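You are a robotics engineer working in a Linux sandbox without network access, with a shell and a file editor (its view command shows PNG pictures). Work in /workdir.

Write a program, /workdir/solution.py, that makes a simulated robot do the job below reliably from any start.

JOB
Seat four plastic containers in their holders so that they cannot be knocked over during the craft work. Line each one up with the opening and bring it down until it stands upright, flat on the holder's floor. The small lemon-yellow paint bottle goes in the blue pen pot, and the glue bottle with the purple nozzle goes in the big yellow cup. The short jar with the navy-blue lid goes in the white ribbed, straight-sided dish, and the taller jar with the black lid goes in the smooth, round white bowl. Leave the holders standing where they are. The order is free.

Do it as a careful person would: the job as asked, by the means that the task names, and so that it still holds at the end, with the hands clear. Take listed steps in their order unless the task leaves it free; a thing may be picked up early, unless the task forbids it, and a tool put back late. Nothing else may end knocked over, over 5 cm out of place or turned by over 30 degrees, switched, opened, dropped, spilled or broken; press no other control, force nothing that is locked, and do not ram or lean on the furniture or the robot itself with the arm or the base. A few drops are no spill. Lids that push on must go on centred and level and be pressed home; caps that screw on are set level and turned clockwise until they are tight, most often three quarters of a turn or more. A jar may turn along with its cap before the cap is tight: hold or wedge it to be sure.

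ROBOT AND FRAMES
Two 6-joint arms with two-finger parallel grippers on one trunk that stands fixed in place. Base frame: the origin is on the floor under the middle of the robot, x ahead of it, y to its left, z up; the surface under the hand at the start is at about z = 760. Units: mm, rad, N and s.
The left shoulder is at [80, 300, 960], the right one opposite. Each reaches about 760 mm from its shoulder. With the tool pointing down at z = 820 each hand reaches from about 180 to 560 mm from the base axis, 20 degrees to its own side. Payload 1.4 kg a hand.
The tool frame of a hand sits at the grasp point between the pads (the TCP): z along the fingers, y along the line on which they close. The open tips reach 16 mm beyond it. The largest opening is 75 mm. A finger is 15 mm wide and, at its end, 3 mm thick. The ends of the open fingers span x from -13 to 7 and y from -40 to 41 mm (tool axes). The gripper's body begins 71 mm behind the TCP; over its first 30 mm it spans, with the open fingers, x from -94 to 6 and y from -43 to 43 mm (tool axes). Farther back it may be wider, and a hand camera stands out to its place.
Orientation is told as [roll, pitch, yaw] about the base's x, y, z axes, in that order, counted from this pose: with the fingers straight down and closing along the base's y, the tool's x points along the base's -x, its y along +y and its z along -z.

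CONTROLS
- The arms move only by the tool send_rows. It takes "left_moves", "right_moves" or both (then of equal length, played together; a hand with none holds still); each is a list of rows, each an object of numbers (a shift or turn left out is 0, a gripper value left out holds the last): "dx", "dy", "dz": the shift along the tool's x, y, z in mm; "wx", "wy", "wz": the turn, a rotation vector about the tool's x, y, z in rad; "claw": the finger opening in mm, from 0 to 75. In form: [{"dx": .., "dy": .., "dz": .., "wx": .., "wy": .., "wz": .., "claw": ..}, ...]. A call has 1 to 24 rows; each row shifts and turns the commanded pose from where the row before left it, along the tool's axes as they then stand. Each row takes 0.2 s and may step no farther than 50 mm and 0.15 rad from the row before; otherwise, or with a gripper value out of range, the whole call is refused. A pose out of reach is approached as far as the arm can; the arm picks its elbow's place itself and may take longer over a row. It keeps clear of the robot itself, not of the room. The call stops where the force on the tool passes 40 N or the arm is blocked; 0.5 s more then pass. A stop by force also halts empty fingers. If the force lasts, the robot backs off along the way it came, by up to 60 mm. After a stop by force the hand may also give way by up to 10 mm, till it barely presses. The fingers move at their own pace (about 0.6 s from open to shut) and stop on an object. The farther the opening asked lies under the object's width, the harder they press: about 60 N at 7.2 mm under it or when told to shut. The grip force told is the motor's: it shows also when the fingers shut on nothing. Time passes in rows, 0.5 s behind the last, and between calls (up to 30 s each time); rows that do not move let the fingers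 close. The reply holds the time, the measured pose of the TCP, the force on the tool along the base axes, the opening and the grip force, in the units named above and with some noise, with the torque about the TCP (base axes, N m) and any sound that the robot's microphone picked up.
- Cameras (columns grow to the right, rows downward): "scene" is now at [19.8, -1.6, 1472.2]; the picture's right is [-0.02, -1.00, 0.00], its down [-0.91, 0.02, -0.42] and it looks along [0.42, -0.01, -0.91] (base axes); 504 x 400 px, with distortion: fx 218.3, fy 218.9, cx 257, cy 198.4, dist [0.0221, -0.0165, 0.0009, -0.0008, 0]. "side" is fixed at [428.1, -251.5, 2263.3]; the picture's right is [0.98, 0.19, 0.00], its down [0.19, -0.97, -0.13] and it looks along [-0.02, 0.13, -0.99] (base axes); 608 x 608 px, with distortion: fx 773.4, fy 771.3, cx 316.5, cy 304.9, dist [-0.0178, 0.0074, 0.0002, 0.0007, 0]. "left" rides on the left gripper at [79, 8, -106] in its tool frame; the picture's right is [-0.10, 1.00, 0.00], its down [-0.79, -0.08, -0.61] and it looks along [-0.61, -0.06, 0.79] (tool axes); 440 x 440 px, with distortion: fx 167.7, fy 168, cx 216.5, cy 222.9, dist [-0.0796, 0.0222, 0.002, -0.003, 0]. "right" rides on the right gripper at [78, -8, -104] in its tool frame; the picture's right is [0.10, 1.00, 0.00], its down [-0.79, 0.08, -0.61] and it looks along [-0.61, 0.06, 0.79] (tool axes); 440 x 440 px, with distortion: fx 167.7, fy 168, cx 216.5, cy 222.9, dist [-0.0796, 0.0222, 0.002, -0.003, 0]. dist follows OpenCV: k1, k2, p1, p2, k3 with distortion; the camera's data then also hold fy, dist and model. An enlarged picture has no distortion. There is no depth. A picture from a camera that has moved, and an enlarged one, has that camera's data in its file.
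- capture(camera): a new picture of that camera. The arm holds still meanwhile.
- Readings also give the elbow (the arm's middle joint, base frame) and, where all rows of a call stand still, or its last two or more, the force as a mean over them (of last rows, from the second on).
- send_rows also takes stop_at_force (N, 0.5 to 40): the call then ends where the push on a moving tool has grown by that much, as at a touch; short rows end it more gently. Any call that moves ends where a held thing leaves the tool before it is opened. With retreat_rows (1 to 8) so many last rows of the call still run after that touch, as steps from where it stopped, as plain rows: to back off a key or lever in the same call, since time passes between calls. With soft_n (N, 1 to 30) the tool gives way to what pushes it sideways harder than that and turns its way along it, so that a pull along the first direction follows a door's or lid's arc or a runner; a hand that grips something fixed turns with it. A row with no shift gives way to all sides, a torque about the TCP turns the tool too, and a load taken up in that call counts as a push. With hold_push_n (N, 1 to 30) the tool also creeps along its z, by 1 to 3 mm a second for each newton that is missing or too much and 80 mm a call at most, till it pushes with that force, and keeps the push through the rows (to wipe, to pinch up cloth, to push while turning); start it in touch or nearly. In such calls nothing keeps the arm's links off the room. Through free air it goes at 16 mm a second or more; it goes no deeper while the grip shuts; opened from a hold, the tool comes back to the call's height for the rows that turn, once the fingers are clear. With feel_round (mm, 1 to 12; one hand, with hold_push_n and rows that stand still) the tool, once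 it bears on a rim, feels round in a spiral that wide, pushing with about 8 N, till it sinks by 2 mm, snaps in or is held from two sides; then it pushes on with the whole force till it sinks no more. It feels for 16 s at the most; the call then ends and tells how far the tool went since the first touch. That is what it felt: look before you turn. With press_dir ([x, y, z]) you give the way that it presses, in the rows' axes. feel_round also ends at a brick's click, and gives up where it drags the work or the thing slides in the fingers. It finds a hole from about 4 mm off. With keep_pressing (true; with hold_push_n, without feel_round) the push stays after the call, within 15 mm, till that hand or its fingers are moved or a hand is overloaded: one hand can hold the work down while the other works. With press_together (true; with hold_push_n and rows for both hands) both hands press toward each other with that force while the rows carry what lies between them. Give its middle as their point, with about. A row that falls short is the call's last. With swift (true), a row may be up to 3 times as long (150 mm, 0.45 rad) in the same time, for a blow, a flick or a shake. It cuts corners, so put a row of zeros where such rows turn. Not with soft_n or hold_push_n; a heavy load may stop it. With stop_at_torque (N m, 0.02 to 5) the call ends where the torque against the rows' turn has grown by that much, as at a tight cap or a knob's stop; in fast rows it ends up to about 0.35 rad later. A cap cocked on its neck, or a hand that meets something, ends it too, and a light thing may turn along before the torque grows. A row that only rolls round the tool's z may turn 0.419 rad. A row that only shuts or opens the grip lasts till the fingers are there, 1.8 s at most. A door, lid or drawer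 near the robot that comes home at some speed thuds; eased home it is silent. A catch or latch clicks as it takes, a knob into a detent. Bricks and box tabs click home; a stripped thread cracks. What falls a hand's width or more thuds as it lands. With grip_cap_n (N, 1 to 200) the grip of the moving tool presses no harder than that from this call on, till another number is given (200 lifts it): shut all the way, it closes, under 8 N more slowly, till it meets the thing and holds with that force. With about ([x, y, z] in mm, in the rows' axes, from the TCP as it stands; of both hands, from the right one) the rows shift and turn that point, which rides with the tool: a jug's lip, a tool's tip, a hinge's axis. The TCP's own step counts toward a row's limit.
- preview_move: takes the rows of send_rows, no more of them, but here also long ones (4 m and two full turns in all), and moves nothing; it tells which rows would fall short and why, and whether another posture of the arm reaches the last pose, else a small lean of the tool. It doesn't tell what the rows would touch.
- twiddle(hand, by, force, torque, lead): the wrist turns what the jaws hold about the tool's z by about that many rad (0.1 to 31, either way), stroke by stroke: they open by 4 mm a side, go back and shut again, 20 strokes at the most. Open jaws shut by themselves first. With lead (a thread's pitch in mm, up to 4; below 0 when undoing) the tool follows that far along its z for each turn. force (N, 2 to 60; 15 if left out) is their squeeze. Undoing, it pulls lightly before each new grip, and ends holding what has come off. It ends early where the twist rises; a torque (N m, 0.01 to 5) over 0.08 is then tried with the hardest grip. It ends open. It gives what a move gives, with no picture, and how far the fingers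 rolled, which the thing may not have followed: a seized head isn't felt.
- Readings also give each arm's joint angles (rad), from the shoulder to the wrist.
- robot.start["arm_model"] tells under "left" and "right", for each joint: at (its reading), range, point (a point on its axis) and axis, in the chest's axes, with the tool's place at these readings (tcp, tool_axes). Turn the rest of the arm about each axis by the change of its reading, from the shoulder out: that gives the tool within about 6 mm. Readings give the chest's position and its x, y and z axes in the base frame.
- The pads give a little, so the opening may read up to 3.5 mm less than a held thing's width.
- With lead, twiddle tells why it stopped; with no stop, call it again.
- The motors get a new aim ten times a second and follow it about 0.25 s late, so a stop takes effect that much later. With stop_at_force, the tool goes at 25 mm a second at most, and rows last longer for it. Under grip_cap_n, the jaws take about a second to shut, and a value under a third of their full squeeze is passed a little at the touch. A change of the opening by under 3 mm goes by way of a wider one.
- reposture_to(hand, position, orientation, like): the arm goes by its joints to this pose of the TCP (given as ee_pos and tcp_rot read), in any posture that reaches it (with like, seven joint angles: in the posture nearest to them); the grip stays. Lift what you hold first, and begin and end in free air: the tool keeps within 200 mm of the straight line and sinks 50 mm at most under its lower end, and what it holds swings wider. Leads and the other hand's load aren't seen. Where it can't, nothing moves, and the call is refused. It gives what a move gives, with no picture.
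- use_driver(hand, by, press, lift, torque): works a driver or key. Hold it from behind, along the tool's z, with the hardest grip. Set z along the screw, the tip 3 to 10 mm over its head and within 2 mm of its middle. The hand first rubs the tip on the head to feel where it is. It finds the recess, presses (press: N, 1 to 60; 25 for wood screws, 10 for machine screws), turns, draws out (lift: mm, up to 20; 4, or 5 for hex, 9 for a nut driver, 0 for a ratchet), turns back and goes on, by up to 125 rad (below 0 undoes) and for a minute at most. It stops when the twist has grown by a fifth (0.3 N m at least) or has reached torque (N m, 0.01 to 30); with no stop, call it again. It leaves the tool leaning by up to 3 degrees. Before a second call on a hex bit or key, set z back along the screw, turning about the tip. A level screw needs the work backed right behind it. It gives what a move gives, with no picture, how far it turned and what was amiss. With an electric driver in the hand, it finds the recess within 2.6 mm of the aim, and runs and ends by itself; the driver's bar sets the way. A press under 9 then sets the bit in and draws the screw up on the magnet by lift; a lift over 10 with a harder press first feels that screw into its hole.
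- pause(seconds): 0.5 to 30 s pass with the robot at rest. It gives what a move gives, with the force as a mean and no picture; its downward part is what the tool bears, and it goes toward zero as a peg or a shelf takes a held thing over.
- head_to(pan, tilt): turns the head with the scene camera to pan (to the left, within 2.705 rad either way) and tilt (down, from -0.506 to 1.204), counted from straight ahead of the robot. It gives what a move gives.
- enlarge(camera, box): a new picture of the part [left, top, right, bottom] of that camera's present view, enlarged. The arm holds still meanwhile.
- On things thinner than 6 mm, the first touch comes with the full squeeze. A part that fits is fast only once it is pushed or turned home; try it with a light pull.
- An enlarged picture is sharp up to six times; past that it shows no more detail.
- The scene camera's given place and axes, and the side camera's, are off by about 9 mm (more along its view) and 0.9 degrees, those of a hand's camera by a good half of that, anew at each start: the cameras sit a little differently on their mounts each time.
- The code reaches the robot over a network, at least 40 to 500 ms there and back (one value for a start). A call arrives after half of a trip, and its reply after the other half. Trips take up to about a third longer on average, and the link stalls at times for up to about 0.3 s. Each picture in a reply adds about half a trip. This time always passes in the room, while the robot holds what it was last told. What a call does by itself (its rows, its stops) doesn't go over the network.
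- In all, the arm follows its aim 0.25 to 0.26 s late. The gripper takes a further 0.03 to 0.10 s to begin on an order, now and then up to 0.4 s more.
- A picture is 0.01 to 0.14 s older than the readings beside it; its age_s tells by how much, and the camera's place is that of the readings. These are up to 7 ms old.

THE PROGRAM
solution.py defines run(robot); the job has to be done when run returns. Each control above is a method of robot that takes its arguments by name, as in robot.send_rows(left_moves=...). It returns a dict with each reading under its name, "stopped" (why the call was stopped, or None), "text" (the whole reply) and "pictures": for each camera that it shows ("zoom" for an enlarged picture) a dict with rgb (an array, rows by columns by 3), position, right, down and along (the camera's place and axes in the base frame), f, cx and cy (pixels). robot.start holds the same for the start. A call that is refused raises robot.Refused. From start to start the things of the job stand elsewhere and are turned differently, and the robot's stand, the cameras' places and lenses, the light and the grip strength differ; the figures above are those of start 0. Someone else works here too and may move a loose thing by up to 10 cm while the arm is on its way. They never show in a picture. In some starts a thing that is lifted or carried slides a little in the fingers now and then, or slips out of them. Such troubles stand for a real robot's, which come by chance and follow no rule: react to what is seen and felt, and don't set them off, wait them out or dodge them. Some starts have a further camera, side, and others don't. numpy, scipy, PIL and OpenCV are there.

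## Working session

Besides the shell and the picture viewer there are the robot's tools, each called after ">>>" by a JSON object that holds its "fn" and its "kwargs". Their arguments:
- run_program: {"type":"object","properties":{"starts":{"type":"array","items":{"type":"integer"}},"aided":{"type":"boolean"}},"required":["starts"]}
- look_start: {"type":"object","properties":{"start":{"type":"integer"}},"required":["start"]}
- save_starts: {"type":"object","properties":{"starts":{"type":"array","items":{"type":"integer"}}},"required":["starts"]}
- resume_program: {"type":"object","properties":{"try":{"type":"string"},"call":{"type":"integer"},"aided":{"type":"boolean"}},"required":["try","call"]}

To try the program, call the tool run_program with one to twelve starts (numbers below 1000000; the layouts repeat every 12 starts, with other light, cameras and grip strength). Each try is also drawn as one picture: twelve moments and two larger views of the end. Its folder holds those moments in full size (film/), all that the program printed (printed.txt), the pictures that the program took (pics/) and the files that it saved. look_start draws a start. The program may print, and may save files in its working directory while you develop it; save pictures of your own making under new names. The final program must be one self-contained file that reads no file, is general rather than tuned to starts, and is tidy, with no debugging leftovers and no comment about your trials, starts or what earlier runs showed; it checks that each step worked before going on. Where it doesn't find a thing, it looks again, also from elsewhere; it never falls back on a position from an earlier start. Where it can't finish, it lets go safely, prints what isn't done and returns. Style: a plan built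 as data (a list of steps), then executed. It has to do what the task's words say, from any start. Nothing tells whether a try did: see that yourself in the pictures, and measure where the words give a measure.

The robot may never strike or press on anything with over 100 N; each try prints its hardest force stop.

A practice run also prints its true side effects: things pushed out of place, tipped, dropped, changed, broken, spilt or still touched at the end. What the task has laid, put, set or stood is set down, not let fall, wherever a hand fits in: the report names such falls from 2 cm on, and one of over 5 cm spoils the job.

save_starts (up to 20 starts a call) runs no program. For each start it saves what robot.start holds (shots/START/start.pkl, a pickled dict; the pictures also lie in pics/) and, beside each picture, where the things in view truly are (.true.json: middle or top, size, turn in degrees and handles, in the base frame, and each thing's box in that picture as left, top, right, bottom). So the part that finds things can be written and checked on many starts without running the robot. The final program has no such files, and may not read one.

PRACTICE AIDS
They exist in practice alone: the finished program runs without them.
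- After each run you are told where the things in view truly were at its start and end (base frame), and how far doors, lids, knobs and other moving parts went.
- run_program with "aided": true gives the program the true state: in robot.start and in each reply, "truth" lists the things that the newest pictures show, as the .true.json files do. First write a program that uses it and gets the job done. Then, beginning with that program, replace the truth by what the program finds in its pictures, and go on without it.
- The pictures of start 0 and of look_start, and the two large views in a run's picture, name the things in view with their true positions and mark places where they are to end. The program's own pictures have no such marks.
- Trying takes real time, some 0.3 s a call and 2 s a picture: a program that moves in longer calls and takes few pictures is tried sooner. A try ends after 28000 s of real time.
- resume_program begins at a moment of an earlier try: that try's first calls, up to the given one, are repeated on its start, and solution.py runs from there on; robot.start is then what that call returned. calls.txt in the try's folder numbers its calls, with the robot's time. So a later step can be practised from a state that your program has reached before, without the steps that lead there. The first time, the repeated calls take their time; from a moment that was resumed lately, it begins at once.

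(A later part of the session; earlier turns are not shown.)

```bash
cd /workdir/dev && python3 final.py && md5sum ../solution.py && wc -l p*.py && cat p5_arm.py
```

```text
unused ['_', '__init__', '_eye']
undefined ['refusal', 'trouble']
lines 1658 long []
89955c2e4d6d25d909e1e608a44df4eb  ../solution.py
  101 p0_head.py
  124 p1_shapes.py
   50 p2_things.py
  255 p3_vision.py
  209 p4_survey.py
  335 p5_arm.py
  168 p6_map.py
  147 p7_planner.py
  232 p8_job.py
   58 p9_plan.py
   48 pl.py
   15 plot.py
 1742 total
# ---------------------------------------------------------------- the arms

class Trouble(Exception):
    """A step did not work."""


WIDE_OPEN = 75.0
TOOL_DOWN = np.diag([-1.0, 1.0, -1.0])
HAND_VIEW = [80, 0, 360, 280]
PAD = np.array([0.0, 0.0, 7.0])     # where, in the tool frame, a container's axis passes the pads


class Fingers:
    """The outline of both fingers in the tool frame, as the hand's camera sees it."""
    INNER = ((3.0, 0.0, 17.0), (-4.0, 0.0, 16.5), (-14.0, 0.0, 5.0), (-20.5, 0.0, -2.5), (-26.0, 0.4, -11.0),
             (-32.0, 0.8, -19.0), (-38.5, 1.3, -26.0))
    OUTER = ((7.0, 2.7, 15.5), (7.0, 5.4, 2.0), (7.0, 6.6, -6.0), (7.0, 10.7, -20.0), (7.0, 15.3, -31.0),
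             (7.0, 23.0, -49.0))
    END = ((6.0, 0.0, 16.5), (7.0, 2.7, 15.5))
    ROOT = ((7.0, 25.0, -57.0), (7.0, 25.0, -70.0), (-47.0, 0.0, -70.0), (-47.0, 0.0, -33.0))
    middle, colours = np.zeros(3), ()

    def __init__(self, opening):
        self.opening = opening

    def both(self, points):
        return [(np.array(points) + [0.0, self.opening / 2, 0.0]) * [1, side, 1] for side in (-1, 1)]

    def edges(self, _eye, spacing):
        lines = [along(line, spacing) for part in (self.INNER, self.OUTER) for line in self.both(part)]
        lines += [along(line, 0.4) for line in self.both(self.END)]
        return tuple(np.vstack(part) for part in zip(*lines))

    def blank_out(self, picture, mount):
        for finger in self.both(self.INNER + self.OUTER + self.ROOT):
            hull = cv2.convexHull(picture.project(apply(inverse(mount), finger)).astype(np.int32))
            cv2.fillConvexPoly(picture.free, hull, 0)
            cv2.polylines(picture.free, [hull], True, 0, 7)

    def paired(self, balls):
        return np.array([(x, side * (self.opening / 2 + y), z, radius)
                         for side in (-1, 1) for x, y, z, radius in balls])

    def tips(self):
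        """Balls (x, y, z, radius) that stand for the fingertips."""
        return self.paired(((4, 1, 14, 3), (-3, 1, 13, 3), (4, 2, 5, 3), (-11, 2, 4, 3),
                            (3, 3, -5, 4), (-18, 3, -5, 4)))

    def hand(self):
        """Balls that enclose the rest of the fingers, the gripper, its camera and the wrist."""
        fingers = self.paired(((0, 6, -18, 7), (-22, 6, -18, 8), (-3, 9, -31, 10), (-30, 9, -31, 11),
                               (-5, 15, -46, 14), (-10, 10, -65, 21), (-45, 10, -62, 21), (-75, 10, -68, 21)))
        gripper = [(x, y, -88, 29) for x in (-15, -70) for y in (-22, 22)]
        camera = [(86, 0, -113, 25), (55, 0, -120, 13), (30, 0, -125, 13), (5, 0, -130, 13)]
        wrist = [(-44, 0, -130, 36), (-44, 0, -175, 48), (-44, 0, -235, 60)]
        return np.vstack([fingers, gripper, camera, wrist])


def clearance(tools, balls, places, table_z=TABLE_Z):
    """For each tool pose, the least distance of the balls it carries from the table and the things."""
    centres = balls[:, :3] @ np.swapaxes(tools[..., :3, :3], -1, -2) + tools[..., None, :3, 3]
    return (np.minimum(centres[..., 2] - table_z, distances(centres, places)) - balls[:, 3]).min(axis=-1)


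def backed_off(tools, rise, back=0.0):
    """Tool poses drawn up along the faces of the pads by rise, and back along the fingers."""
    across, result = tools[..., :3, 1], tools.copy()
    result[..., :3, 3] += rise * unit(UP - across * across[..., 2:]) - back * tools[..., :3, 2]
    return result


class Arm:
    """One arm. Its methods take true tool poses; the readings differ from them by the slack."""
    UPPER_ARM, FOREARM, FOREARM_BEND, WRIST, SHOULDER_OFFSET = 264.0, 252.2, 0.2402, 74.0, 20.0
    WRIST_IN_TOOL = (-44.0, 0.0, -166.3)
    WRIST_RANGE = np.array([1.51, 1.3, 2.0])
    PLAY = np.array([0.0025, 0.011, 0.008, 0.008, 0.003, 0.003])     # the dead band that friction gives each joint
    STIFFNESS = np.array([80e3, 80e3, 80e3, 10e3, 10e3, 10e3])      # N mm / rad

    def __init__(self, robot, name):
        self.robot, self.name = robot, name
        self.state = robot.start
        first, second = np.array(self.state["arm_model"][name]["point"][:2]) + self.state["chest position"]
        self.base = np.array([first[0], first[1], second[2]])
        self.side = np.sign(self.base[1])
        self.aim = self.reading()
        self.told_mount = inverse(self.aim) @ camera_pose(self.state["pictures"][name])
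        self.mount = self.told_mount
        self.slack = np.zeros(6)
        self.droop = np.zeros(6)    # what the joints give beyond what the load explains
        self.last_look = None       # the reading at which the slack was last measured
        self.load, self.load_pose, self.held_at = None, None, 0.0

    # Where the hand is.

    def reading(self):
        axes = Rotation.from_euler("xyz", self.state[f"{self.name}_tcp_rot"]).as_matrix()
        return pose(self.state[f"{self.name}_ee_pos"], axes @ TOOL_DOWN)

    @staticmethod
    def with_slack(frames, slack):
        return pose(slack[:3]) @ frames @ pose(axes=turn(slack[3:]))

    def tool(self):
        return self.with_slack(self.reading(), self.slack)

    def doubt(self):
        """By about how much the slack may have changed since it was measured."""
        if self.last_look is None:
            return np.repeat([16.0, 0.06], 3)
        travel = np.linalg.norm((self.reading() - self.last_look)[:3, 3])
        change = self.angles(self.reading()) - self.angles(self.last_look)
        wrist_turn = np.linalg.norm([change[1:4].sum(), *change[4:]])
        return np.repeat([min(2.0 + travel / 30, 8.0), 0.004 + travel / 1e5 + 0.03 * wrist_turn], 3)

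    def camera(self):
        return self.tool() @ self.mount

    def load_place(self):
        return self.tool() @ self.load_pose

    def opening(self):
        return self.state[f"{self.name}_opening"]

    def force(self):
        return np.array(self.state[f"{self.name}_contact_force"])

    # Where it can go.

    def bearing(self, point):
        return np.arctan2(point[1] - self.base[1], point[0] - self.base[0])

    def station(self, bearing, outward, height, tilt):
        """The tool at a bearing to the arm's own side and a height over the table, leaning outward by tilt."""
        frame = pose((outward, 0.0, TABLE_Z + height - self.base[2]), turn((0.0, -tilt, 0.0)) @ TOOL_DOWN)
        return pose(self.base, turn(UP * bearing * self.side)) @ frame

    def parked(self):
        return self.station(1.1, 260.0, 280.0, 0.6)

    def solve(self, frames):
        """The joint angles that give readings, and about how many mm these lie within the arm's reach."""
        x, y, z = np.moveaxis(frames[..., :3, :3] @ self.WRIST_IN_TOOL + frames[..., :3, 3] - self.base, -1, 0)
        bearing, outward = np.arctan2(y, x), np.hypot(x, y)
        ahead, left, up = np.moveaxis(frames[..., :3, :3], (-2, -1), (0, 1))
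        ahead, left = np.cos(bearing) * ahead + np.sin(bearing) * left, np.cos(bearing) * left - np.sin(bearing) * ahead
        slope = np.arctan2(up[2], ahead[2])
        x, z = outward - self.WRIST * np.cos(slope) - self.SHOULDER_OFFSET, z - self.WRIST * np.sin(slope)
        span, rise = np.hypot(x, z), np.arctan2(z, x)
        upper, lower = (np.arccos(np.clip((span ** 2 + near ** 2 - far ** 2) / (2 * span * near), -1.0, 1.0))
                        for near, far in ((self.UPPER_ARM, self.FOREARM), (self.FOREARM, self.UPPER_ARM)))
        across = np.sin(slope) * ahead - np.cos(slope) * up
        angles = np.stack([bearing, -rise - upper, upper + lower, rise - lower - self.FOREARM_BEND - slope,
                           np.arcsin(np.clip(left[2], -1.0, 1.0)), np.arctan2(-across[1], across[0])], axis=-1)
        limits = [self.UPPER_ARM + self.FOREARM - 5.0 - span, span - 120.0, x - 20.0,
                  200 * np.min(self.WRIST_RANGE - abs(angles[..., 3:]), axis=-1)]
        return angles, np.min(limits, axis=0)

    def angles(self, frames):
        return self.solve(frames)[0]

    def frame_at(self, angles):
        """The reading that belongs to the joint angles."""
        frame = pose(self.base)
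        lengths = (0.0, self.SHOULDER_OFFSET, self.UPPER_ARM, self.FOREARM, self.WRIST, 0.0)
        bends = (0.0, 0.0, 0.0, self.FOREARM_BEND, 0.0, 0.0)
        for length, axis, angle in zip(lengths, np.eye(3)[[2, 1, 1, 1, 2, 0]], angles + bends):
            frame = frame @ pose((length, 0.0, 0.0), turn(axis * angle))
        return frame @ pose(axes=turn((0.0, np.pi / 2, 0.0))) @ inverse(pose(self.WRIST_IN_TOOL))

    def posture(self, tools):
        return self.angles(self.with_slack(tools, -self.slack))

    def spare_reach(self, tools):
        return self.solve(self.with_slack(tools, -self.slack))[1]

    def sweep(self, start, end, stride):
        """Poses from start to end, at most stride apart, on an arc about the shoulder."""
        ends = []
        for frame in (start, end):
            bearing = self.bearing(frame[:3, 3])
            local = inverse(pose(self.base, turn(UP * bearing))) @ frame
            ends.append(np.r_[local[:3, 3], bearing, Rotation.from_matrix(local[:3, :3] @ TOOL_DOWN).as_euler("YXZ")])
        change = ends[1] - ends[0]
        length = max(np.hypot(np.linalg.norm(change[:3]), change[3] * max(ends[0][0], ends[1][0])),
                     300.0 * abs(change[3:]).sum())
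        way = np.linspace(*ends, int(length / stride) + 2)[1:]
        swing = Rotation.from_rotvec(way[:, 3:4] * UP)
        leans = Rotation.from_euler("YXZ", way[:, 4:])
        return poses(self.base + swing.apply(way[:, :3]), swing * leans) @ pose(axes=TOOL_DOWN)

    def path(self, stations, stride):
        return np.vstack([self.sweep(start, end, stride) for start, end in zip(stations, stations[1:])])

    def balls(self):
        """Balls in the tool frame that stand for the hand and what it holds."""
        fingers = Fingers(self.opening())
        skin = apply(self.load_pose, self.load.skin) if self.load else np.zeros((0, 3))
        return np.vstack([fingers.tips(), fingers.hand(), np.c_[skin, np.full(len(skin), 2.0)]])

    def drawn_in(self, frame, by):
        return shifted(frame, -by * unit((frame[:3, 3] - self.base) * [1, 1, 0]))

    def ways(self, start, goal):
        """Stations on some ways from start to goal: up, across or round the near side, and down."""
        low, high = sorted((start[2, 3], goal[2, 3]))
        for level in np.arange(high + 200.0, low, -25.0):
            rises = [max(level - frame[2, 3], 0.0) for frame in (start, goal)]
            for slant, detour in product((0.0, 0.4, 0.8), (0.0, 90.0, 170.0)):
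                out, back = (self.drawn_in(shifted(frame, UP * rise), slant * rise)
                             for frame, rise in zip((start, goal), rises))
                crossing = self.sweep(out, back, 30.0)
                yield [out, self.drawn_in(crossing[len(crossing) // 2], detour), back, goal]

    def route(self, goal, places):
        """Stations on a short way to the goal that stays in reach and clear of the things."""
        start, balls = self.tool(), self.balls()
        least = np.clip(clearance(np.array([start, goal]), balls, places).min() - 3.0, 0.5, 6.0)
        least_reach = min(0.0, self.spare_reach(start) - 1.0)
        best = (np.inf, None)
        for stations in self.ways(start, goal):
            frames = self.path([start] + stations, 15.0)
            if len(frames) < best[0] and self.spare_reach(frames).min() >= least_reach:
                gaps = clearance(frames, balls, places)
                slope = abs(stations[0][2, 3] - stations[2][2, 3])
                cost = len(frames) + slope / 5 + np.sum(np.maximum(28.0 - gaps, 0.0) ** 2) / 40
                rising = np.abs(frames[:, :2] - start[:2]).max(axis=(1, 2)) < 1e-3
                if cost < best[0] and np.all(rising | (gaps >= least)):
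                    best = (cost, stations)
        if best[1] is None:
            raise Trouble(f"the {self.name} hand has no clear way")
        return best[1]

    # Moving.

    def sag(self, angles, weight):
        """How far the joints give under a weight in the hand."""
        point = apply(self.load_pose, 0.85 * self.load.middle) if self.load else PAD
        heights = np.array([apply(self.frame_at(angles + step), point)[2] for step in 0.001 * np.eye(7, 6)])
        return weight * (heights[6] - heights[:6]) / 0.001 / self.STIFFNESS

    def send(self, rows, aim, **options):
        try:
            self.state = self.robot.send_rows(**{f"{self.name}_moves": rows}, **options)
        except self.robot.Refused as refusal:
            raise Trouble(f"a move was refused: {refusal}") from refusal
        stopped = self.state["stopped"]
        self.aim = self.reading() if stopped or f"{self.name} hand out of reach" in self.state["text"] else aim
        if self.load and self.opening() < self.held_at / 2:
            lost, self.load = self.load, None
            raise Trouble(f"the {lost.name} slipped out of the fingers")
        if stopped:
            raise Trouble(f"the {self.name} hand was stopped: {stopped}")

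    def command(self, aims, stride, **options):
        """Lead the commanded pose through the aims."""
        frames = [self.aim, *self.path([self.aim] + aims, stride)]
        for first in range(0, len(frames) - 1, 24):
            part = frames[first:first + 25]
            moves = [np.r_[(inverse(start) @ end)[:3, 3], turn_between(start, end)]
                     for start, end in zip(part, part[1:])]
            self.send([dict(zip(("dx", "dy", "dz", "wx", "wy", "wz"), map(float, move))) for move in moves],
                      part[-1], **options)

    def give(self, angles):
        return self.sag(angles, self.load.weight if self.load else 0.0) + self.droop

    def follow(self, stations):
        """Move through free air."""
        self.command([self.frame_at(angles - self.give(angles)) for angles in map(self.posture, stations)],
                     20.0 if self.load else 35.0)

    def edge_to(self, goal):
        """A short, slow move that allows for the joints' friction and for the load."""
        start, end = self.angles(self.reading()), self.posture(goal)
        lead = self.PLAY * np.clip((end - start) / 0.003, -1.0, 1.0)
        self.command([self.frame_at(angles + lead - self.give(angles)) for angles in (start, end)],
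                     6.0, stop_at_force=20.0)

    def bear_down(self, force):
        """Stay in place, leave the load's weight to what it stands on and add the force."""
        angles = self.angles(self.reading())
        self.command([self.frame_at(angles + self.sag(angles, force))], 4.0)

    def touch_down(self, start, depth):
        """Lower the load in small steps from start till it goes no farther, and leave its weight there."""
        last = np.inf
        for drop in np.arange(0.0, depth, 3.0):
            goal = shifted(start, -drop * UP)
            self.edge_to(goal)
            height, aimed = (apply(tool @ self.load_pose, self.load.middle)[2] for tool in (self.tool(), goal))
            trace("  probe", drop, height - aimed, last - height, self.force())
            if height - aimed > (3.0 if last - height < 1.0 else 6.0) and last - height < 2.0:
                self.bear_down(1.0)
                self.bear_down(0.0)
                return
            last = height
        raise Trouble(f"the {self.load.name} does not meet the floor")

    def miss(self, goal):
        """How far the pads, or the foot of what they hold, are from where the goal would put them."""
        point = self.load_pose[:3, 3] if self.load else PAD
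        return float(np.linalg.norm((apply(self.tool(), point) - apply(goal, point)) * [1.0, 1.0, 0.5]))

    def settle_at(self, goal, tolerance):
        for _ in range(4):
            self.edge_to(goal)
            error = self.angles(self.reading()) - self.posture(goal)
            self.droop = np.clip(0.9 * self.droop + 0.35 * error, -0.012, 0.012)
            trace("   edge", (self.tool() - goal)[:3, 3], np.degrees(turn_between(goal, self.tool())), self.miss(goal), error * 1000)
            if self.miss(goal) < tolerance:
                break

    def set_fingers(self, opening):
        self.send([{"claw": float(min(opening, WIDE_OPEN))}, {}], self.aim)

    # Its camera.

    def picture(self, box=None):
        return Picture(self.robot.enlarge(camera=self.name, box=box or HAND_VIEW)["pictures"]["zoom"])

    def find_mount(self):
        """Measure where the camera sits on the hand, from the open fingers in its picture."""
        picture, fingers = self.picture([120, 130, 320, 330]), Fingers(self.opening())
        camera = inverse(self.told_mount)
        spread = np.array([4.0, 4.0, 4.0, 0.006, 0.006, 0.006])
        start = Template(picture, {fingers: camera}, [fingers]).search(np.eye(4), spread)
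        result = fit(picture, lambda step: {fingers: nudge(step) @ camera}, spread, start)
        trace("mount", self.name, result.values[:3], np.degrees(result.values[3:]), result.support.get(fingers))
        if result.support.get(fingers, 0.0) < 0.5:
            return False
        self.mount = inverse(nudge(result.values) @ camera)
        return True
```

```bash
cd /workdir/dev && cat p8_job.py p9_plan.py
```

```text
# ---------------------------------------------------------------- the steps of the job

def settled(frame):
    """The pose that a container takes when it is let go nearly upright."""
    return aligned(frame, pose(frame[:3, 3])) if lean(frame) < 0.15 else frame


def check_seat(container, frame, holder_frame):
    holder = HOLDER_OF[container]
    if apart(frame, holder_frame) > holder.bore - container.radius + 5.0:
        raise Trouble(f"the {container.name} is not in the {holder.name}")
    if frame[2, 3] - TABLE_Z > holder.floor + 7.0:
        raise Trouble(f"the {container.name} is not all the way down in the {holder.name}")
    if lean(frame) > np.radians(5.0):
        raise Trouble(f"the {container.name} leans in the {holder.name}")


class Job:
    """The steps that a plan is made of. Each takes the container concerned and raises Trouble if it fails."""

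    def __init__(self, robot):
        self.arms = [Arm(robot, "left"), Arm(robot, "right")]
        self.table = Table(robot)
        self.ready, self.seated = set(), set()
        self.arm = None         # the arm that is out over the table
        self.transfer = None    # what that arm is doing
        self.origin = None      # the container's pose when the transfer was chosen

    # Looking.

    def clear_view(self, _):
        """Raise both hands and swing them aside; measure how their cameras sit."""
        for arm in self.arms:
            if arm not in self.ready:
                self.ready.add(arm)
                self.arm = arm
                arm.follow([arm.drawn_in(shifted(arm.tool(), UP * 105.0), 8.0), arm.parked()])
                self.arm = None
            if arm.mount is arm.told_mount and not arm.find_mount():
                arm.follow([arm.station(0.0, 260.0, 280.0, 1.1)])
                arm.find_mount()
                arm.follow([arm.parked()])

    def survey(self, _):
        self.table.survey()
        self.seated = set(filter(self.table.in_holder, self.seated))

    def scan(self, shape):
        """Look over the table from the hands for as long as the thing is missing."""
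        for arm in self.arms:
            for bearing in (0.2, -0.25, -0.7):
                if shape in self.table.missing:
                    self.arm = arm
                    arm.follow(arm.route(arm.station(bearing, 430.0, 255.0, 0.45), self.table.places))
                    self.table.look(arm, sought=[shape])
            self.withdraw(shape)

    def find(self, container):
        """Make sure of a container's place and its holder's, unless it has fallen on that and has to go first."""
        holder, table = HOLDER_OF[container], self.table
        self.scan(holder)
        self.scan(container)
        if container in table.missing:
            raise Trouble(f"the {container.name} was not found")
        if holder in table.missing and not table.near_holder(container, holder.radius + container.radius):
            raise Trouble(f"the {holder.name} was not found")

    # Choosing.

    def present_grip(self):
        return replace(self.transfer.grip, tool=inverse(self.arm.load_pose), cost=0.0)

    def choose(self, container):
        """Choose the grip, unless the container is in the hand already, and where the container goes."""
        planner = Planner(self.arms, self.table, container)
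        if self.holding():
            transfer = planner.best([self.present_grip()], self.arm.load_place())
        else:
            self.origin = self.table.places[container]
            transfer = planner.best(planner.grips(self.origin), self.origin)
        if not transfer:
            raise Trouble(f"no hand has the room and the reach to move the {container.name}")
        if self.arm not in (None, transfer.grip.arm):
            raise Trouble(f"the {container.name} is now better placed for the other hand")
        self.transfer = transfer
        trace_transfer(transfer)

    def choose_spot(self, container):
        planner = Planner(self.arms, self.table, container)
        grips, place = [self.present_grip()], self.arm.load_place()
        options = planner.onto_table(grips, place, UPRIGHT) or planner.onto_table(grips, place, LYING)
        if not options:
            raise Trouble(f"there is no free spot for the {container.name}")
        self.transfer = min(options, key=cost_of)
        trace_transfer(self.transfer)

    # Where the tool has to be, and getting there.

    def holding(self):
        return bool(self.arm and self.arm.load)

    def over_origin(self):
        """Whether the held container still hangs upright over the place where it stood."""
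        place = self.arm.load_place()
        return apart(place, self.origin) < 20.0 and max(lean(place), lean(self.origin)) < 0.12

    def at_container(self, container, rise=0.0, back=0.0):
        return backed_off(aligned(self.origin, self.table.places[container]) @ self.transfer.grip.tool, rise, back)

    def at_goal(self, rise):
        """The tool's pose with the held container straight over where it is to go."""
        transfer, held = self.transfer, self.arm.load_pose
        holder = transfer.holder
        goal = shifted(self.table.places[holder], UP * holder.floor) if holder else transfer.goal
        return aligned(transfer.goal @ transfer.grip.tool @ held, shifted(goal, UP * rise)) @ inverse(held)

    def depth(self):
        """How far the container goes down inside the holder."""
        holder = self.transfer.holder
        return holder.height - holder.floor if holder else 10.0

    def travel(self, container, goal_of, wanted):
        """Go to a pose near the wanted thing, with a look before coming down; choose anew if it has been moved."""
        for coming_down in (False, True, True, True, True):
            expected = self.table.places.get(wanted)
            stations = self.arm.route(goal_of(), self.table.places)
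            self.arm.follow(stations if coming_down else stations[:-1])
            self.table.look(self.arm, wanted if coming_down else None)
            if wanted and displaced(expected, self.table.places[wanted]):
                self.choose(container)
            elif self.arm.miss(goal_of()) < 30.0:
                return
        raise Trouble(f"the {self.arm.name} hand does not get to its place")

    def line_up(self, goal_of, wanted, tolerance):
        """Edge to a pose near the wanted thing, looking after every move."""
        arm, expected = self.arm, self.table.places.get(wanted)
        for leniency in (1.0, 1.3, 2.0):
            arm.settle_at(goal_of(), 0.7 * tolerance)
            self.table.look(arm, wanted)
            if wanted and displaced(expected, self.table.places[wanted]):
                raise Trouble(f"the {wanted.name} has moved")
            trace(" miss", (arm.tool() - goal_of())[:3, 3], np.degrees(turn_between(goal_of(), arm.tool())), arm.miss(goal_of()), arm.opening())
            if arm.miss(goal_of()) < leniency * tolerance:
                return
        raise Trouble(f"the {arm.name} hand does not line up")

    # Taking a container.

    def approach(self, container):
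        self.arm = self.transfer.grip.arm
        self.travel(container, lambda: self.at_container(container, HOVER, STAND_OFF), container)
        self.arm.set_fingers(self.transfer.grip.opening)
        self.line_up(lambda: self.at_container(container, HOVER), container, 4.0)

    def grasp(self, container):
        arm = self.arm
        self.line_up(lambda: self.at_container(container), container, 2.2)
        arm.set_fingers(0.0)
        trace(" closed", arm.opening(), arm.state[arm.name + "_grasp_force"])
        if abs(arm.opening() - self.transfer.grip.width) > 6.0:
            raise Trouble(f"the fingers did not close on the {container.name}")
        arm.load, arm.held_at = container, arm.opening()
        arm.load_pose = inverse(arm.tool()) @ self.table.take(container)

    def lift(self, container):
        """Raise the container off the table, and over the rim of a holder that it is in."""
        arm = self.arm
        skin = apply(arm.load_place(), container.skin)
        rims = [shape.height for shape, frame in self.table.places.items()
                if np.linalg.norm(skin[:, :2] - frame[:2, 3], axis=1).min() < shape.bore]
        arm.edge_to(shifted(arm.tool(), UP * max(TABLE_Z + max(rims, default=10.0) + 15.0 - skin[:, 2].min(), 5.0)))
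        self.table.look(arm)

    def check_hold(self, container):
        pads = apply(inverse(self.arm.load_pose), PAD)
        if np.linalg.norm(pads - apply(self.transfer.grip.tool, PAD)) > 13.0:
            raise Trouble(f"the {container.name} has slid too far to be carried")

    # Putting it down.

    def carry(self, container):
        self.travel(container, lambda: self.at_goal(self.depth() + OVER_RIM), self.transfer.holder)
        self.line_up(lambda: self.at_goal(self.depth() + 10.0), self.transfer.holder, 4.0)

    def lower(self, container):
        arm, holder = self.arm, self.transfer.holder
        for rise in np.arange(15.0, self.depth() - 10.0, 50.0)[::-1]:
            self.line_up(lambda: self.at_goal(rise), holder, 3.0)
        arm.touch_down(self.at_goal(0.0 if holder else 6.0), 30.0)
        if holder:
            self.table.look(arm, holder)
            trace("  rest", arm.load_place()[:3, 3] - self.table.places[holder][:3, 3], np.degrees(lean(arm.load_place())), arm.force())
            check_seat(container, arm.load_place(), self.table.places[holder])

    def sink(self, container):
        """Lower the container onto whatever is under it."""
        self.arm.touch_down(self.arm.tool(), apply(self.arm.load_place(), container.middle)[2] - TABLE_Z)

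    def release(self, _):
        """Loosen the fingers and draw them up."""
        arm = self.arm
        if self.holding():
            self.table.put(arm.load, settled(arm.load_place()))
            arm.load = None
        if arm:
            arm.set_fingers(arm.opening() + LOOSE)
            goals = [backed_off(arm.tool(), rise) for rise in (45.0, 30.0, 15.0)]
            arm.edge_to(next((goal for goal in goals if arm.spare_reach(goal) > 0.0), arm.tool()))

    def inspect(self, container):
        """See that the container, let go, stands upright on its holder's floor."""
        arm, table, holder = self.arm, self.table, self.transfer.holder
        if holder:
            picture = table.look(arm, holder)
            scene = seen_from(arm.camera(), table.places)
            frame = track(picture, scene, container, scene[container], np.array([4.0, 4.0, 3.0, 0.08, 0.08, 0.03]))
            if frame is None:
                raise Trouble(f"the {container.name} is not seen in the {holder.name}")
            frame = arm.camera() @ frame
            trace("  seat", (frame - table.places[holder])[:3, 3], np.degrees(lean(frame)))
            check_seat(container, frame, table.places[holder])
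            table.put(container, settled(frame))
            self.seated.add(container)

    def withdraw(self, _):
        if self.arm:
            self.arm.follow(self.arm.route(self.arm.parked(), self.table.places))
            self.arm.set_fingers(WIDE_OPEN)
            self.arm = None


# ---------------------------------------------------------------- the plan

Step = namedtuple("Step", "action container")

TRANSFER = (Job.find, Job.choose, Job.approach, Job.grasp, Job.lift, Job.check_hold,
            Job.carry, Job.lower, Job.release, Job.inspect, Job.withdraw, Job.survey)
SET_ASIDE = (Job.lift, Job.choose_spot, Job.carry, Job.lower, Job.release)
MOST_PLANS, MOST_FAILURES = 40, 8


def steps(actions, container=None):
    return [Step(action, container) for action in actions]


def plan_for(containers):
    plan = steps((Job.clear_view, Job.survey))
    for container in containers:
        plan += steps(TRANSFER, container)
    return plan


def execute(job, plan):
    """Carry out the steps in turn. Gives the step that failed, if one did."""
    for step in plan:
        trace(step.action.__name__.upper(), step.container)
        try:
            step.action(job, step.container)
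        except Trouble as trouble:
            print(f"{step.action.__name__}: {trouble}")
            trace("TROUBLE", trouble)
            return step
    return None


def recover(job):
    """Set down what is held, where it stood, on a free spot or else straight below, and get the hand clear."""
    if job.holding() and not job.over_origin():
        execute(job, steps(SET_ASIDE, job.arm.load))
    if job.holding():
        execute(job, steps([Job.sink], job.arm.load))
    for step in steps((Job.release, Job.withdraw)):
        execute(job, [step])


def run(robot):
    job, failures = Job(robot), Counter()
    for _ in range(MOST_PLANS):
        left = [container for container in HOLDER_OF
                if container not in job.seated and failures[container] < MOST_FAILURES]
        if not left:
            break
        failed = execute(job, plan_for(sorted(left, key=lambda container: failures[container] // 2)))
        if failed:
            failures[failed.container] += 1
            recover(job)
    for container, holder in HOLDER_OF.items():
        if container not in job.seated:
            print(f"Not done: the {container.name} is not seated in the {holder.name}.")
```

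```bash
cd /workdir/dev && cat p7_planner.py p2_things.py && cat mk.sh && cat slides.py && cat brief.py
```

```text
# ---------------------------------------------------------------- choosing how to move a container

HOVER, STAND_OFF, OVER_RIM = 35.0, 60.0, 25.0
LOOSE = 10.0        # how much the fingers open to let go
UPRIGHT, LYING = 0.0, np.pi / 2
AWKWARD, DEAD_END = 3e3, 1e5    # costs
HEADINGS = np.array([pose(axes=turn(UP * angle)) for angle in np.radians(np.arange(0, 360, 10))])
TILTS = np.array([pose(axes=turn((0.0, -angle, 0.0)) @ TOOL_DOWN)
                  for angle in np.radians([35, 45, *range(-170, 181, 10)])])


@dataclass
class Grip:
    arm: Arm
    tool: np.ndarray        # the tool's pose in the container's frame
    opening: float          # of the fingers on their way in
    width: float            # of the container between the pads
    cost: float


@dataclass
class Transfer:
    grip: Grip
    goal: np.ndarray        # the container's pose at the end
    cost: float
    holder: Shape = None    # none for a place on the table


def cost_of(option):
    return option.cost


def shortage(room, enough):
    """A cost that grows without bound as the room runs out."""
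    return np.where(room > 0.0, 300.0 * np.maximum(enough / np.maximum(room, 1e-6) - 1.0, 0.0), np.inf)


def strain(arm, stations, opening, others):
    """How awkward it is to pass through the stations; each is an array of tool poses, one for each option."""
    stations, fingers = np.array(stations), Fingers(opening)
    angles = arm.posture(stations[0])
    tilt = np.pi / 2 - arm.FOREARM_BEND - angles[..., 1:4].sum(axis=-1)
    costs = 150.0 * np.sum(angles[..., 4:] ** 2, axis=-1) + 500.0 * (tilt - 0.65) ** 2
    costs += shortage(arm.spare_reach(stations).min(axis=0), 25.0) + shortage(-stations[0][..., 2, 2] - 0.3, 0.1)
    open_ = np.isfinite(costs)
    costs[open_] += (shortage(clearance(stations[:, open_], fingers.tips(), others).min(axis=0) + 2.5, 12.0)
                     + shortage(clearance(stations[0][open_], fingers.tips(), {}) - 2.0, 6.0)
                     + shortage(clearance(stations[:, open_], fingers.hand(), others).min(axis=0), 30.0))
    return costs


def transfers(container, grips, attitude, spots, rise, others, surcharges=0.0):
    """Ways to put a container down from the given height, the best first.

    There is one for each spot or, if the container is to lie, for each direction.
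    """
    best = {}
    for grip in grips:
        rolled = pose(axes=turn((attitude, 0.0, 0.0))) @ HEADINGS[::18 if container.oval else 1]
        frame = resting(container, rolled[np.argmin((rolled @ grip.tool)[:, 2, 2])][:3, :3])
        goals = poses(spots, Rotation.identity())[:, None] @ HEADINGS @ frame
        tools = goals @ grip.tool
        stations = [tools, shifted(tools, UP * rise)]
        costs = grip.cost + surcharges + strain(grip.arm, stations, grip.width + LOOSE, others)
        for spot, heading in np.argwhere(np.isfinite(costs)):
            key = heading if attitude == LYING else spot
            if key not in best or costs[spot, heading] < best[key].cost:
                best[key] = Transfer(grip, goals[spot, heading], costs[spot, heading])
    return sorted(best.values(), key=cost_of)


class Planner:
    """The ways to move one container among the other things."""

    def __init__(self, arms, table, container):
        self.arms, self.table, self.container = arms, table, container
        self.others = without(table.places, container)

    def holds(self):
        """Tool poses in the container's frame, by tilt and direction, with the width held and a cost."""
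        container = self.container
        for rank, height in enumerate(container.grip_heights):
            options = pose(UP * height) @ HEADINGS @ TILTS[:, None] @ pose(-PAD)
            options = options[clearance(options[:, 0], Fingers(WIDE_OPEN).hand(), {container: pose()}, -np.inf) > 1.0]
            width, slimness = container.width_at(height), container.slimness_at(height)
            if slimness < 1.0:
                yield options[:, 0::18], width * slimness, 400.0 * rank
                options = options[:, 9::18]
            yield options, width, 400.0 * rank

    def grips(self, place):
        """The ways to take the container from a place: the best direction for each tilt and height."""
        grips = []
        for options, width, cost in self.holds():
            tools = place @ options
            stations = [tools, backed_off(tools, HOVER / 2), backed_off(tools, HOVER),
                        backed_off(tools, HOVER, STAND_OFF)]
            openings = (WIDE_OPEN, min(width + 12.0, WIDE_OPEN))
            for arm in self.arms:
                costs = np.array([strain(arm, stations, opening, self.others) + cost + 400.0 * narrow
                                  for narrow, opening in enumerate(openings)])
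                for tilt in np.flatnonzero(np.isfinite(costs).any(axis=(0, 2))):
                    narrow, heading = np.unravel_index(costs[:, tilt].argmin(), costs[:, tilt].shape)
                    grips.append(Grip(arm, options[tilt, heading], openings[narrow], width,
                                      costs[narrow, tilt, heading]))
        return grips

    def into_holder(self, grips):
        """The best way, if any, to seat the container, gripped near its top with the camera looking from the side."""
        holder = HOLDER_OF[self.container]
        grips = [grip for grip in grips if 0.3 < np.arctan2(-grip.tool[2, 0], -grip.tool[2, 2]) < 1.1
                 and apply(grip.tool, PAD)[2] + holder.floor > holder.height - 10.0]
        seat, others = self.others[holder][:3, 3] + UP * holder.floor, without(self.others, holder)
        if distances(seat + UP * np.arange(0.0, 200.0, 10.0)[:, None], others).min() < self.container.radius:
            return []
        rise = holder.height - holder.floor + OVER_RIM + 5.0
        options = transfers(self.container, grips, UPRIGHT, [seat], rise, others)
        return [replace(option, holder=holder) for option in options]

    def onto_table(self, grips, place, attitude):
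        """Ways to put the container on a free spot; each costs more the harder the next move will be."""
        container = self.container
        extent = np.hypot(container.radius, np.sin(attitude) * container.height / 2)
        spots = self.table.spots()
        room = np.min([distances(spots + UP * z, self.others) for z in range(0, 160, 25)], axis=0) - extent
        spots, room = spots[room > 8.0], room[room > 8.0]
        strays = {shape: frame for shape, frame in self.others.items() if shape in self.table.missing}
        surcharges = (shortage(room - 8.0, 30.0) + np.linalg.norm(spots - place[:3, 3], axis=1)
                      + 50.0 * np.maximum(MOST_MOVED + extent - distances(spots, strays), 0.0))
        options = transfers(container, grips, attitude, spots, 60.0, self.others, surcharges[:, None])[:20]
        for option in options:
            grips = self.grips(option.goal)
            sequels = self.into_holder(grips) if attitude == UPRIGHT else transfers(
                container, grips, UPRIGHT, [(*option.goal[:2, 3], TABLE_Z)], 60.0, {})
            option.cost += min(map(cost_of, sequels), default=DEAD_END)
        return options

    def best(self, grips, place):
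        """Into the holder if that can be done; else onto the table, standing or at least lying better."""
        fallen = lean(place) > 0.8
        options = [] if fallen or HOLDER_OF[self.container] in self.table.missing else self.into_holder(grips)
        for attitude in (UPRIGHT, LYING)[:1 + fallen]:
            if min(map(cost_of, options), default=np.inf) > AWKWARD * (1 + fallen):
                options += self.onto_table(grips, place, attitude)
        return min((option for option in options if option.cost < DEAD_END), key=cost_of, default=None)


PAINT_BOTTLE = Shape(
    "lemon-yellow paint bottle",
    outline=((15.4, 0.0), (17.5, 3.4), (17.5, 67.8), (15.9, 73.6), (11.0, 78.4), (12.7, 79.8), (12.3, 96.0)),
    rings=((15.4, 0.0), (17.6, 19.7), (17.7, 61.2), (12.7, 79.8), (12.3, 96.0)),
    colours=(("white", 21, 57), ("yellow", 62, 76), ("white", 81, 96)),
    grip_heights=(89.0, 55.0), weight=1.0)
GLUE_BOTTLE = Shape(
    "glue bottle",
    outline=((32.5, 0.0), (33.8, 3.5), (33.6, 89.9), (31.8, 99.2), (24.5, 110.1), (14.4, 124.9), (14.0, 132.4),
             (14.4, 132.7), (14.3, 147.9), (7.3, 150.6), (3.2, 174.6)),
    rings=((32.5, 0.0), (14.4, 132.7), (14.3, 147.9), (3.2, 174.6)),
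    colours=(("white", 108, 130), ("purple", 136, 175)),
    slimness=((0.63, 100.0), (0.68, 113.0), (0.98, 126.0), (1.00, 134.0)),
    squareness=0.22, grip_heights=(139.0, 65.0), weight=3.1)
SHORT_JAR = Shape(
    "jar with the navy-blue lid",
    outline=((27.7, 0.0), (29.0, 2.3), (28.7, 34.7), (24.2, 46.2), (28.2, 46.6), (27.8, 59.0)),
    rings=((27.7, 0.0), (28.2, 46.6), (27.8, 59.0)),
    colours=(("white", 2, 40), ("navy", 49, 59)),
    grip_heights=(46.0, 53.0, 20.0), weight=1.7)
TALL_JAR = Shape(
    "jar with the black lid",
    outline=((30.6, 0.0), (34.1, 5.0), (34.3, 66.2), (29.2, 78.5), (31.3, 79.2), (30.9, 91.1)),
    rings=((30.6, 0.0), (31.3, 79.2), (30.9, 91.1)),
    colours=(("white", 2, 70), ("black", 81, 91)),
    grip_heights=(60.0, 85.0, 22.0), weight=2.9)
PEN_POT = Shape(
    "blue pen pot",
    outline=((38.1, 0.0), (38.7, 2.2), (38.7, 97.9)),
    rings=((38.1, 0.0), (38.7, 97.9), (36.8, 98.9)),
    colours=(("blue", 15, 98),), bore=36.8, floor=4.0)
YELLOW_CUP = Shape(
    "yellow cup",
    outline=((32.9, 0.0), (34.9, 34.2), (35.9, 36.3), (54.9, 148.3), (57.0, 149.5), (56.6, 150.9)),
    rings=((32.9, 0.0), (35.9, 36.3), (57.0, 149.5), (52.6, 146.6)),
    colours=(("yellow", 5, 151),), bore=52.6, floor=36.0)
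RIBBED_DISH = Shape(
    "ribbed dish",
    outline=((41.2, 0.0), (43.0, 4.5), (43.6, 37.8), (45.0, 41.4), (43.3, 45.3)),
    rings=((41.2, 0.0), (43.3, 45.3), (40.7, 47.2)),
    colours=(("white", 10, 46),), bore=40.7, floor=8.0)
ROUND_BOWL = Shape(
    "round bowl",
    outline=((23.0, 0.0), (25.4, 4.5), (37.8, 14.1), (47.7, 26.5), (53.5, 40.8), (54.1, 49.9)),
    rings=((54.1, 49.9), (51.8, 51.1), (22.7, 9.6)),
    colours=(("white", 30, 50),), bore=51.8, floor=14.0)
THINGS = (PAINT_BOTTLE, GLUE_BOTTLE, SHORT_JAR, TALL_JAR, PEN_POT, YELLOW_CUP, RIBBED_DISH, ROUND_BOWL)
HOLDER_OF = {GLUE_BOTTLE: YELLOW_CUP, PAINT_BOTTLE: PEN_POT, TALL_JAR: ROUND_BOWL, SHORT_JAR: RIBBED_DISH}


cd /workdir/dev; cat p[0-9]*.py debug.py $1 > ../solution.py; python3 -m py_compile ../solution.py
# true shift of the held thing in the (read) tool frame between successive pictures
from tools import *
def rd(r,n): return pose(r[n+'_ee_pos'],Rotation.from_euler('xyz',r[n+'_tcp_rot']).as_matrix()@TOOL_DOWN)
for f in sorted(sum([glob.glob(f'../runs/{a}/log.pkl') for a in sys.argv[1:]],[])):
    st,L,_=pickle.load(open(f,'rb')); state=st; prev={}
    for i,(n,k,r) in enumerate(L):
        if 'left_ee_pos' in r:
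            for a in ('left','right'):
                if state[a+'_grasp_force']>20 and state[a+'_opening']>15 and r[a+'_opening']<state[a+'_opening']-6:
                    print(f.split('/')[2],i+1,'LOST',state[a+'_opening'],r[a+'_opening'],'moved',np.subtract(r[a+'_ee_pos'],state[a+'_ee_pos']),r['stopped'])
            state=r
        if n=='enlarge' and k['camera']!='scene':
            a=k['camera']; T=rd(state,a)
            for t in r.get('truth',[]):
                s=NAMES.get(t['name'])
                if s in HOLDER_OF:
                    p=apply(inverse(T),t['centre'])
                    if np.linalg.norm(p)<90:
                        if s in prev and state[a+'_grasp_force']>20:
                            d=T[:3,:3]@(p-prev[s][0])
                            if np.linalg.norm(d)>5.5 and d[2]<-3: print(f.split('/')[2],i+1,SHORT[s],'base',d,'tool',p-prev[s][0],'z',prev[s][1],t['centre'][2],'tilt',t['tilt'],'op',state[a+'_opening'])
                        prev[s]=(p,t['centre'][2])
# brief.py run... : the story of a try
import re,sys,glob
for f in sorted(sum([glob.glob(f'../runs/{a}/trace.txt') for a in sys.argv[1:]],[])):
    print('==',f.split('/')[2]); true={}; place={}; prev=''
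    for l in open(f):
        l=re.sub(' +',' ',l.strip()).replace('.0,',',').replace('.0]',']')
        m=re.match(r'\[\d+\] TRUE (\w+) (.*)',l)
        if m: true[m[1]]=m[2]
        m=re.match(r'\[\d+\] place (\w+) (.*)',l)
        if m: place[m[1]]=m[2]
        m=re.match(r'\[\d+\] CHOOSE (\w+)',l)
        if m: c=m[1]; head='%s true %s%s'%(c,true.get(c),' seen '+place.pop(c) if c in place else '')
        if ' transfer ' in l:
            m=re.match(r'(\[\d+\]) transfer (\w)\w+ (t .* op \d+) (\d+)\S+ to (\w+) \[(.*?)\] (lean \d+) .* (\d+)\.\d+$',l)
            print(m[1],head,'|',m[2],m[3],m[4],'->',m[5] if m[5]!='None' else m[7],m[8]); head=''
        elif re.search('TROUBLE|DROP|relocated|TEXT|STOP|MOVE',l) and 'slipped out' not in l:
            if l.split(']',1)[1]!=prev: print('   ',l[:130])
            prev=l.split(']',1)[1]
        if 'RELEASE' in l: place={}
```

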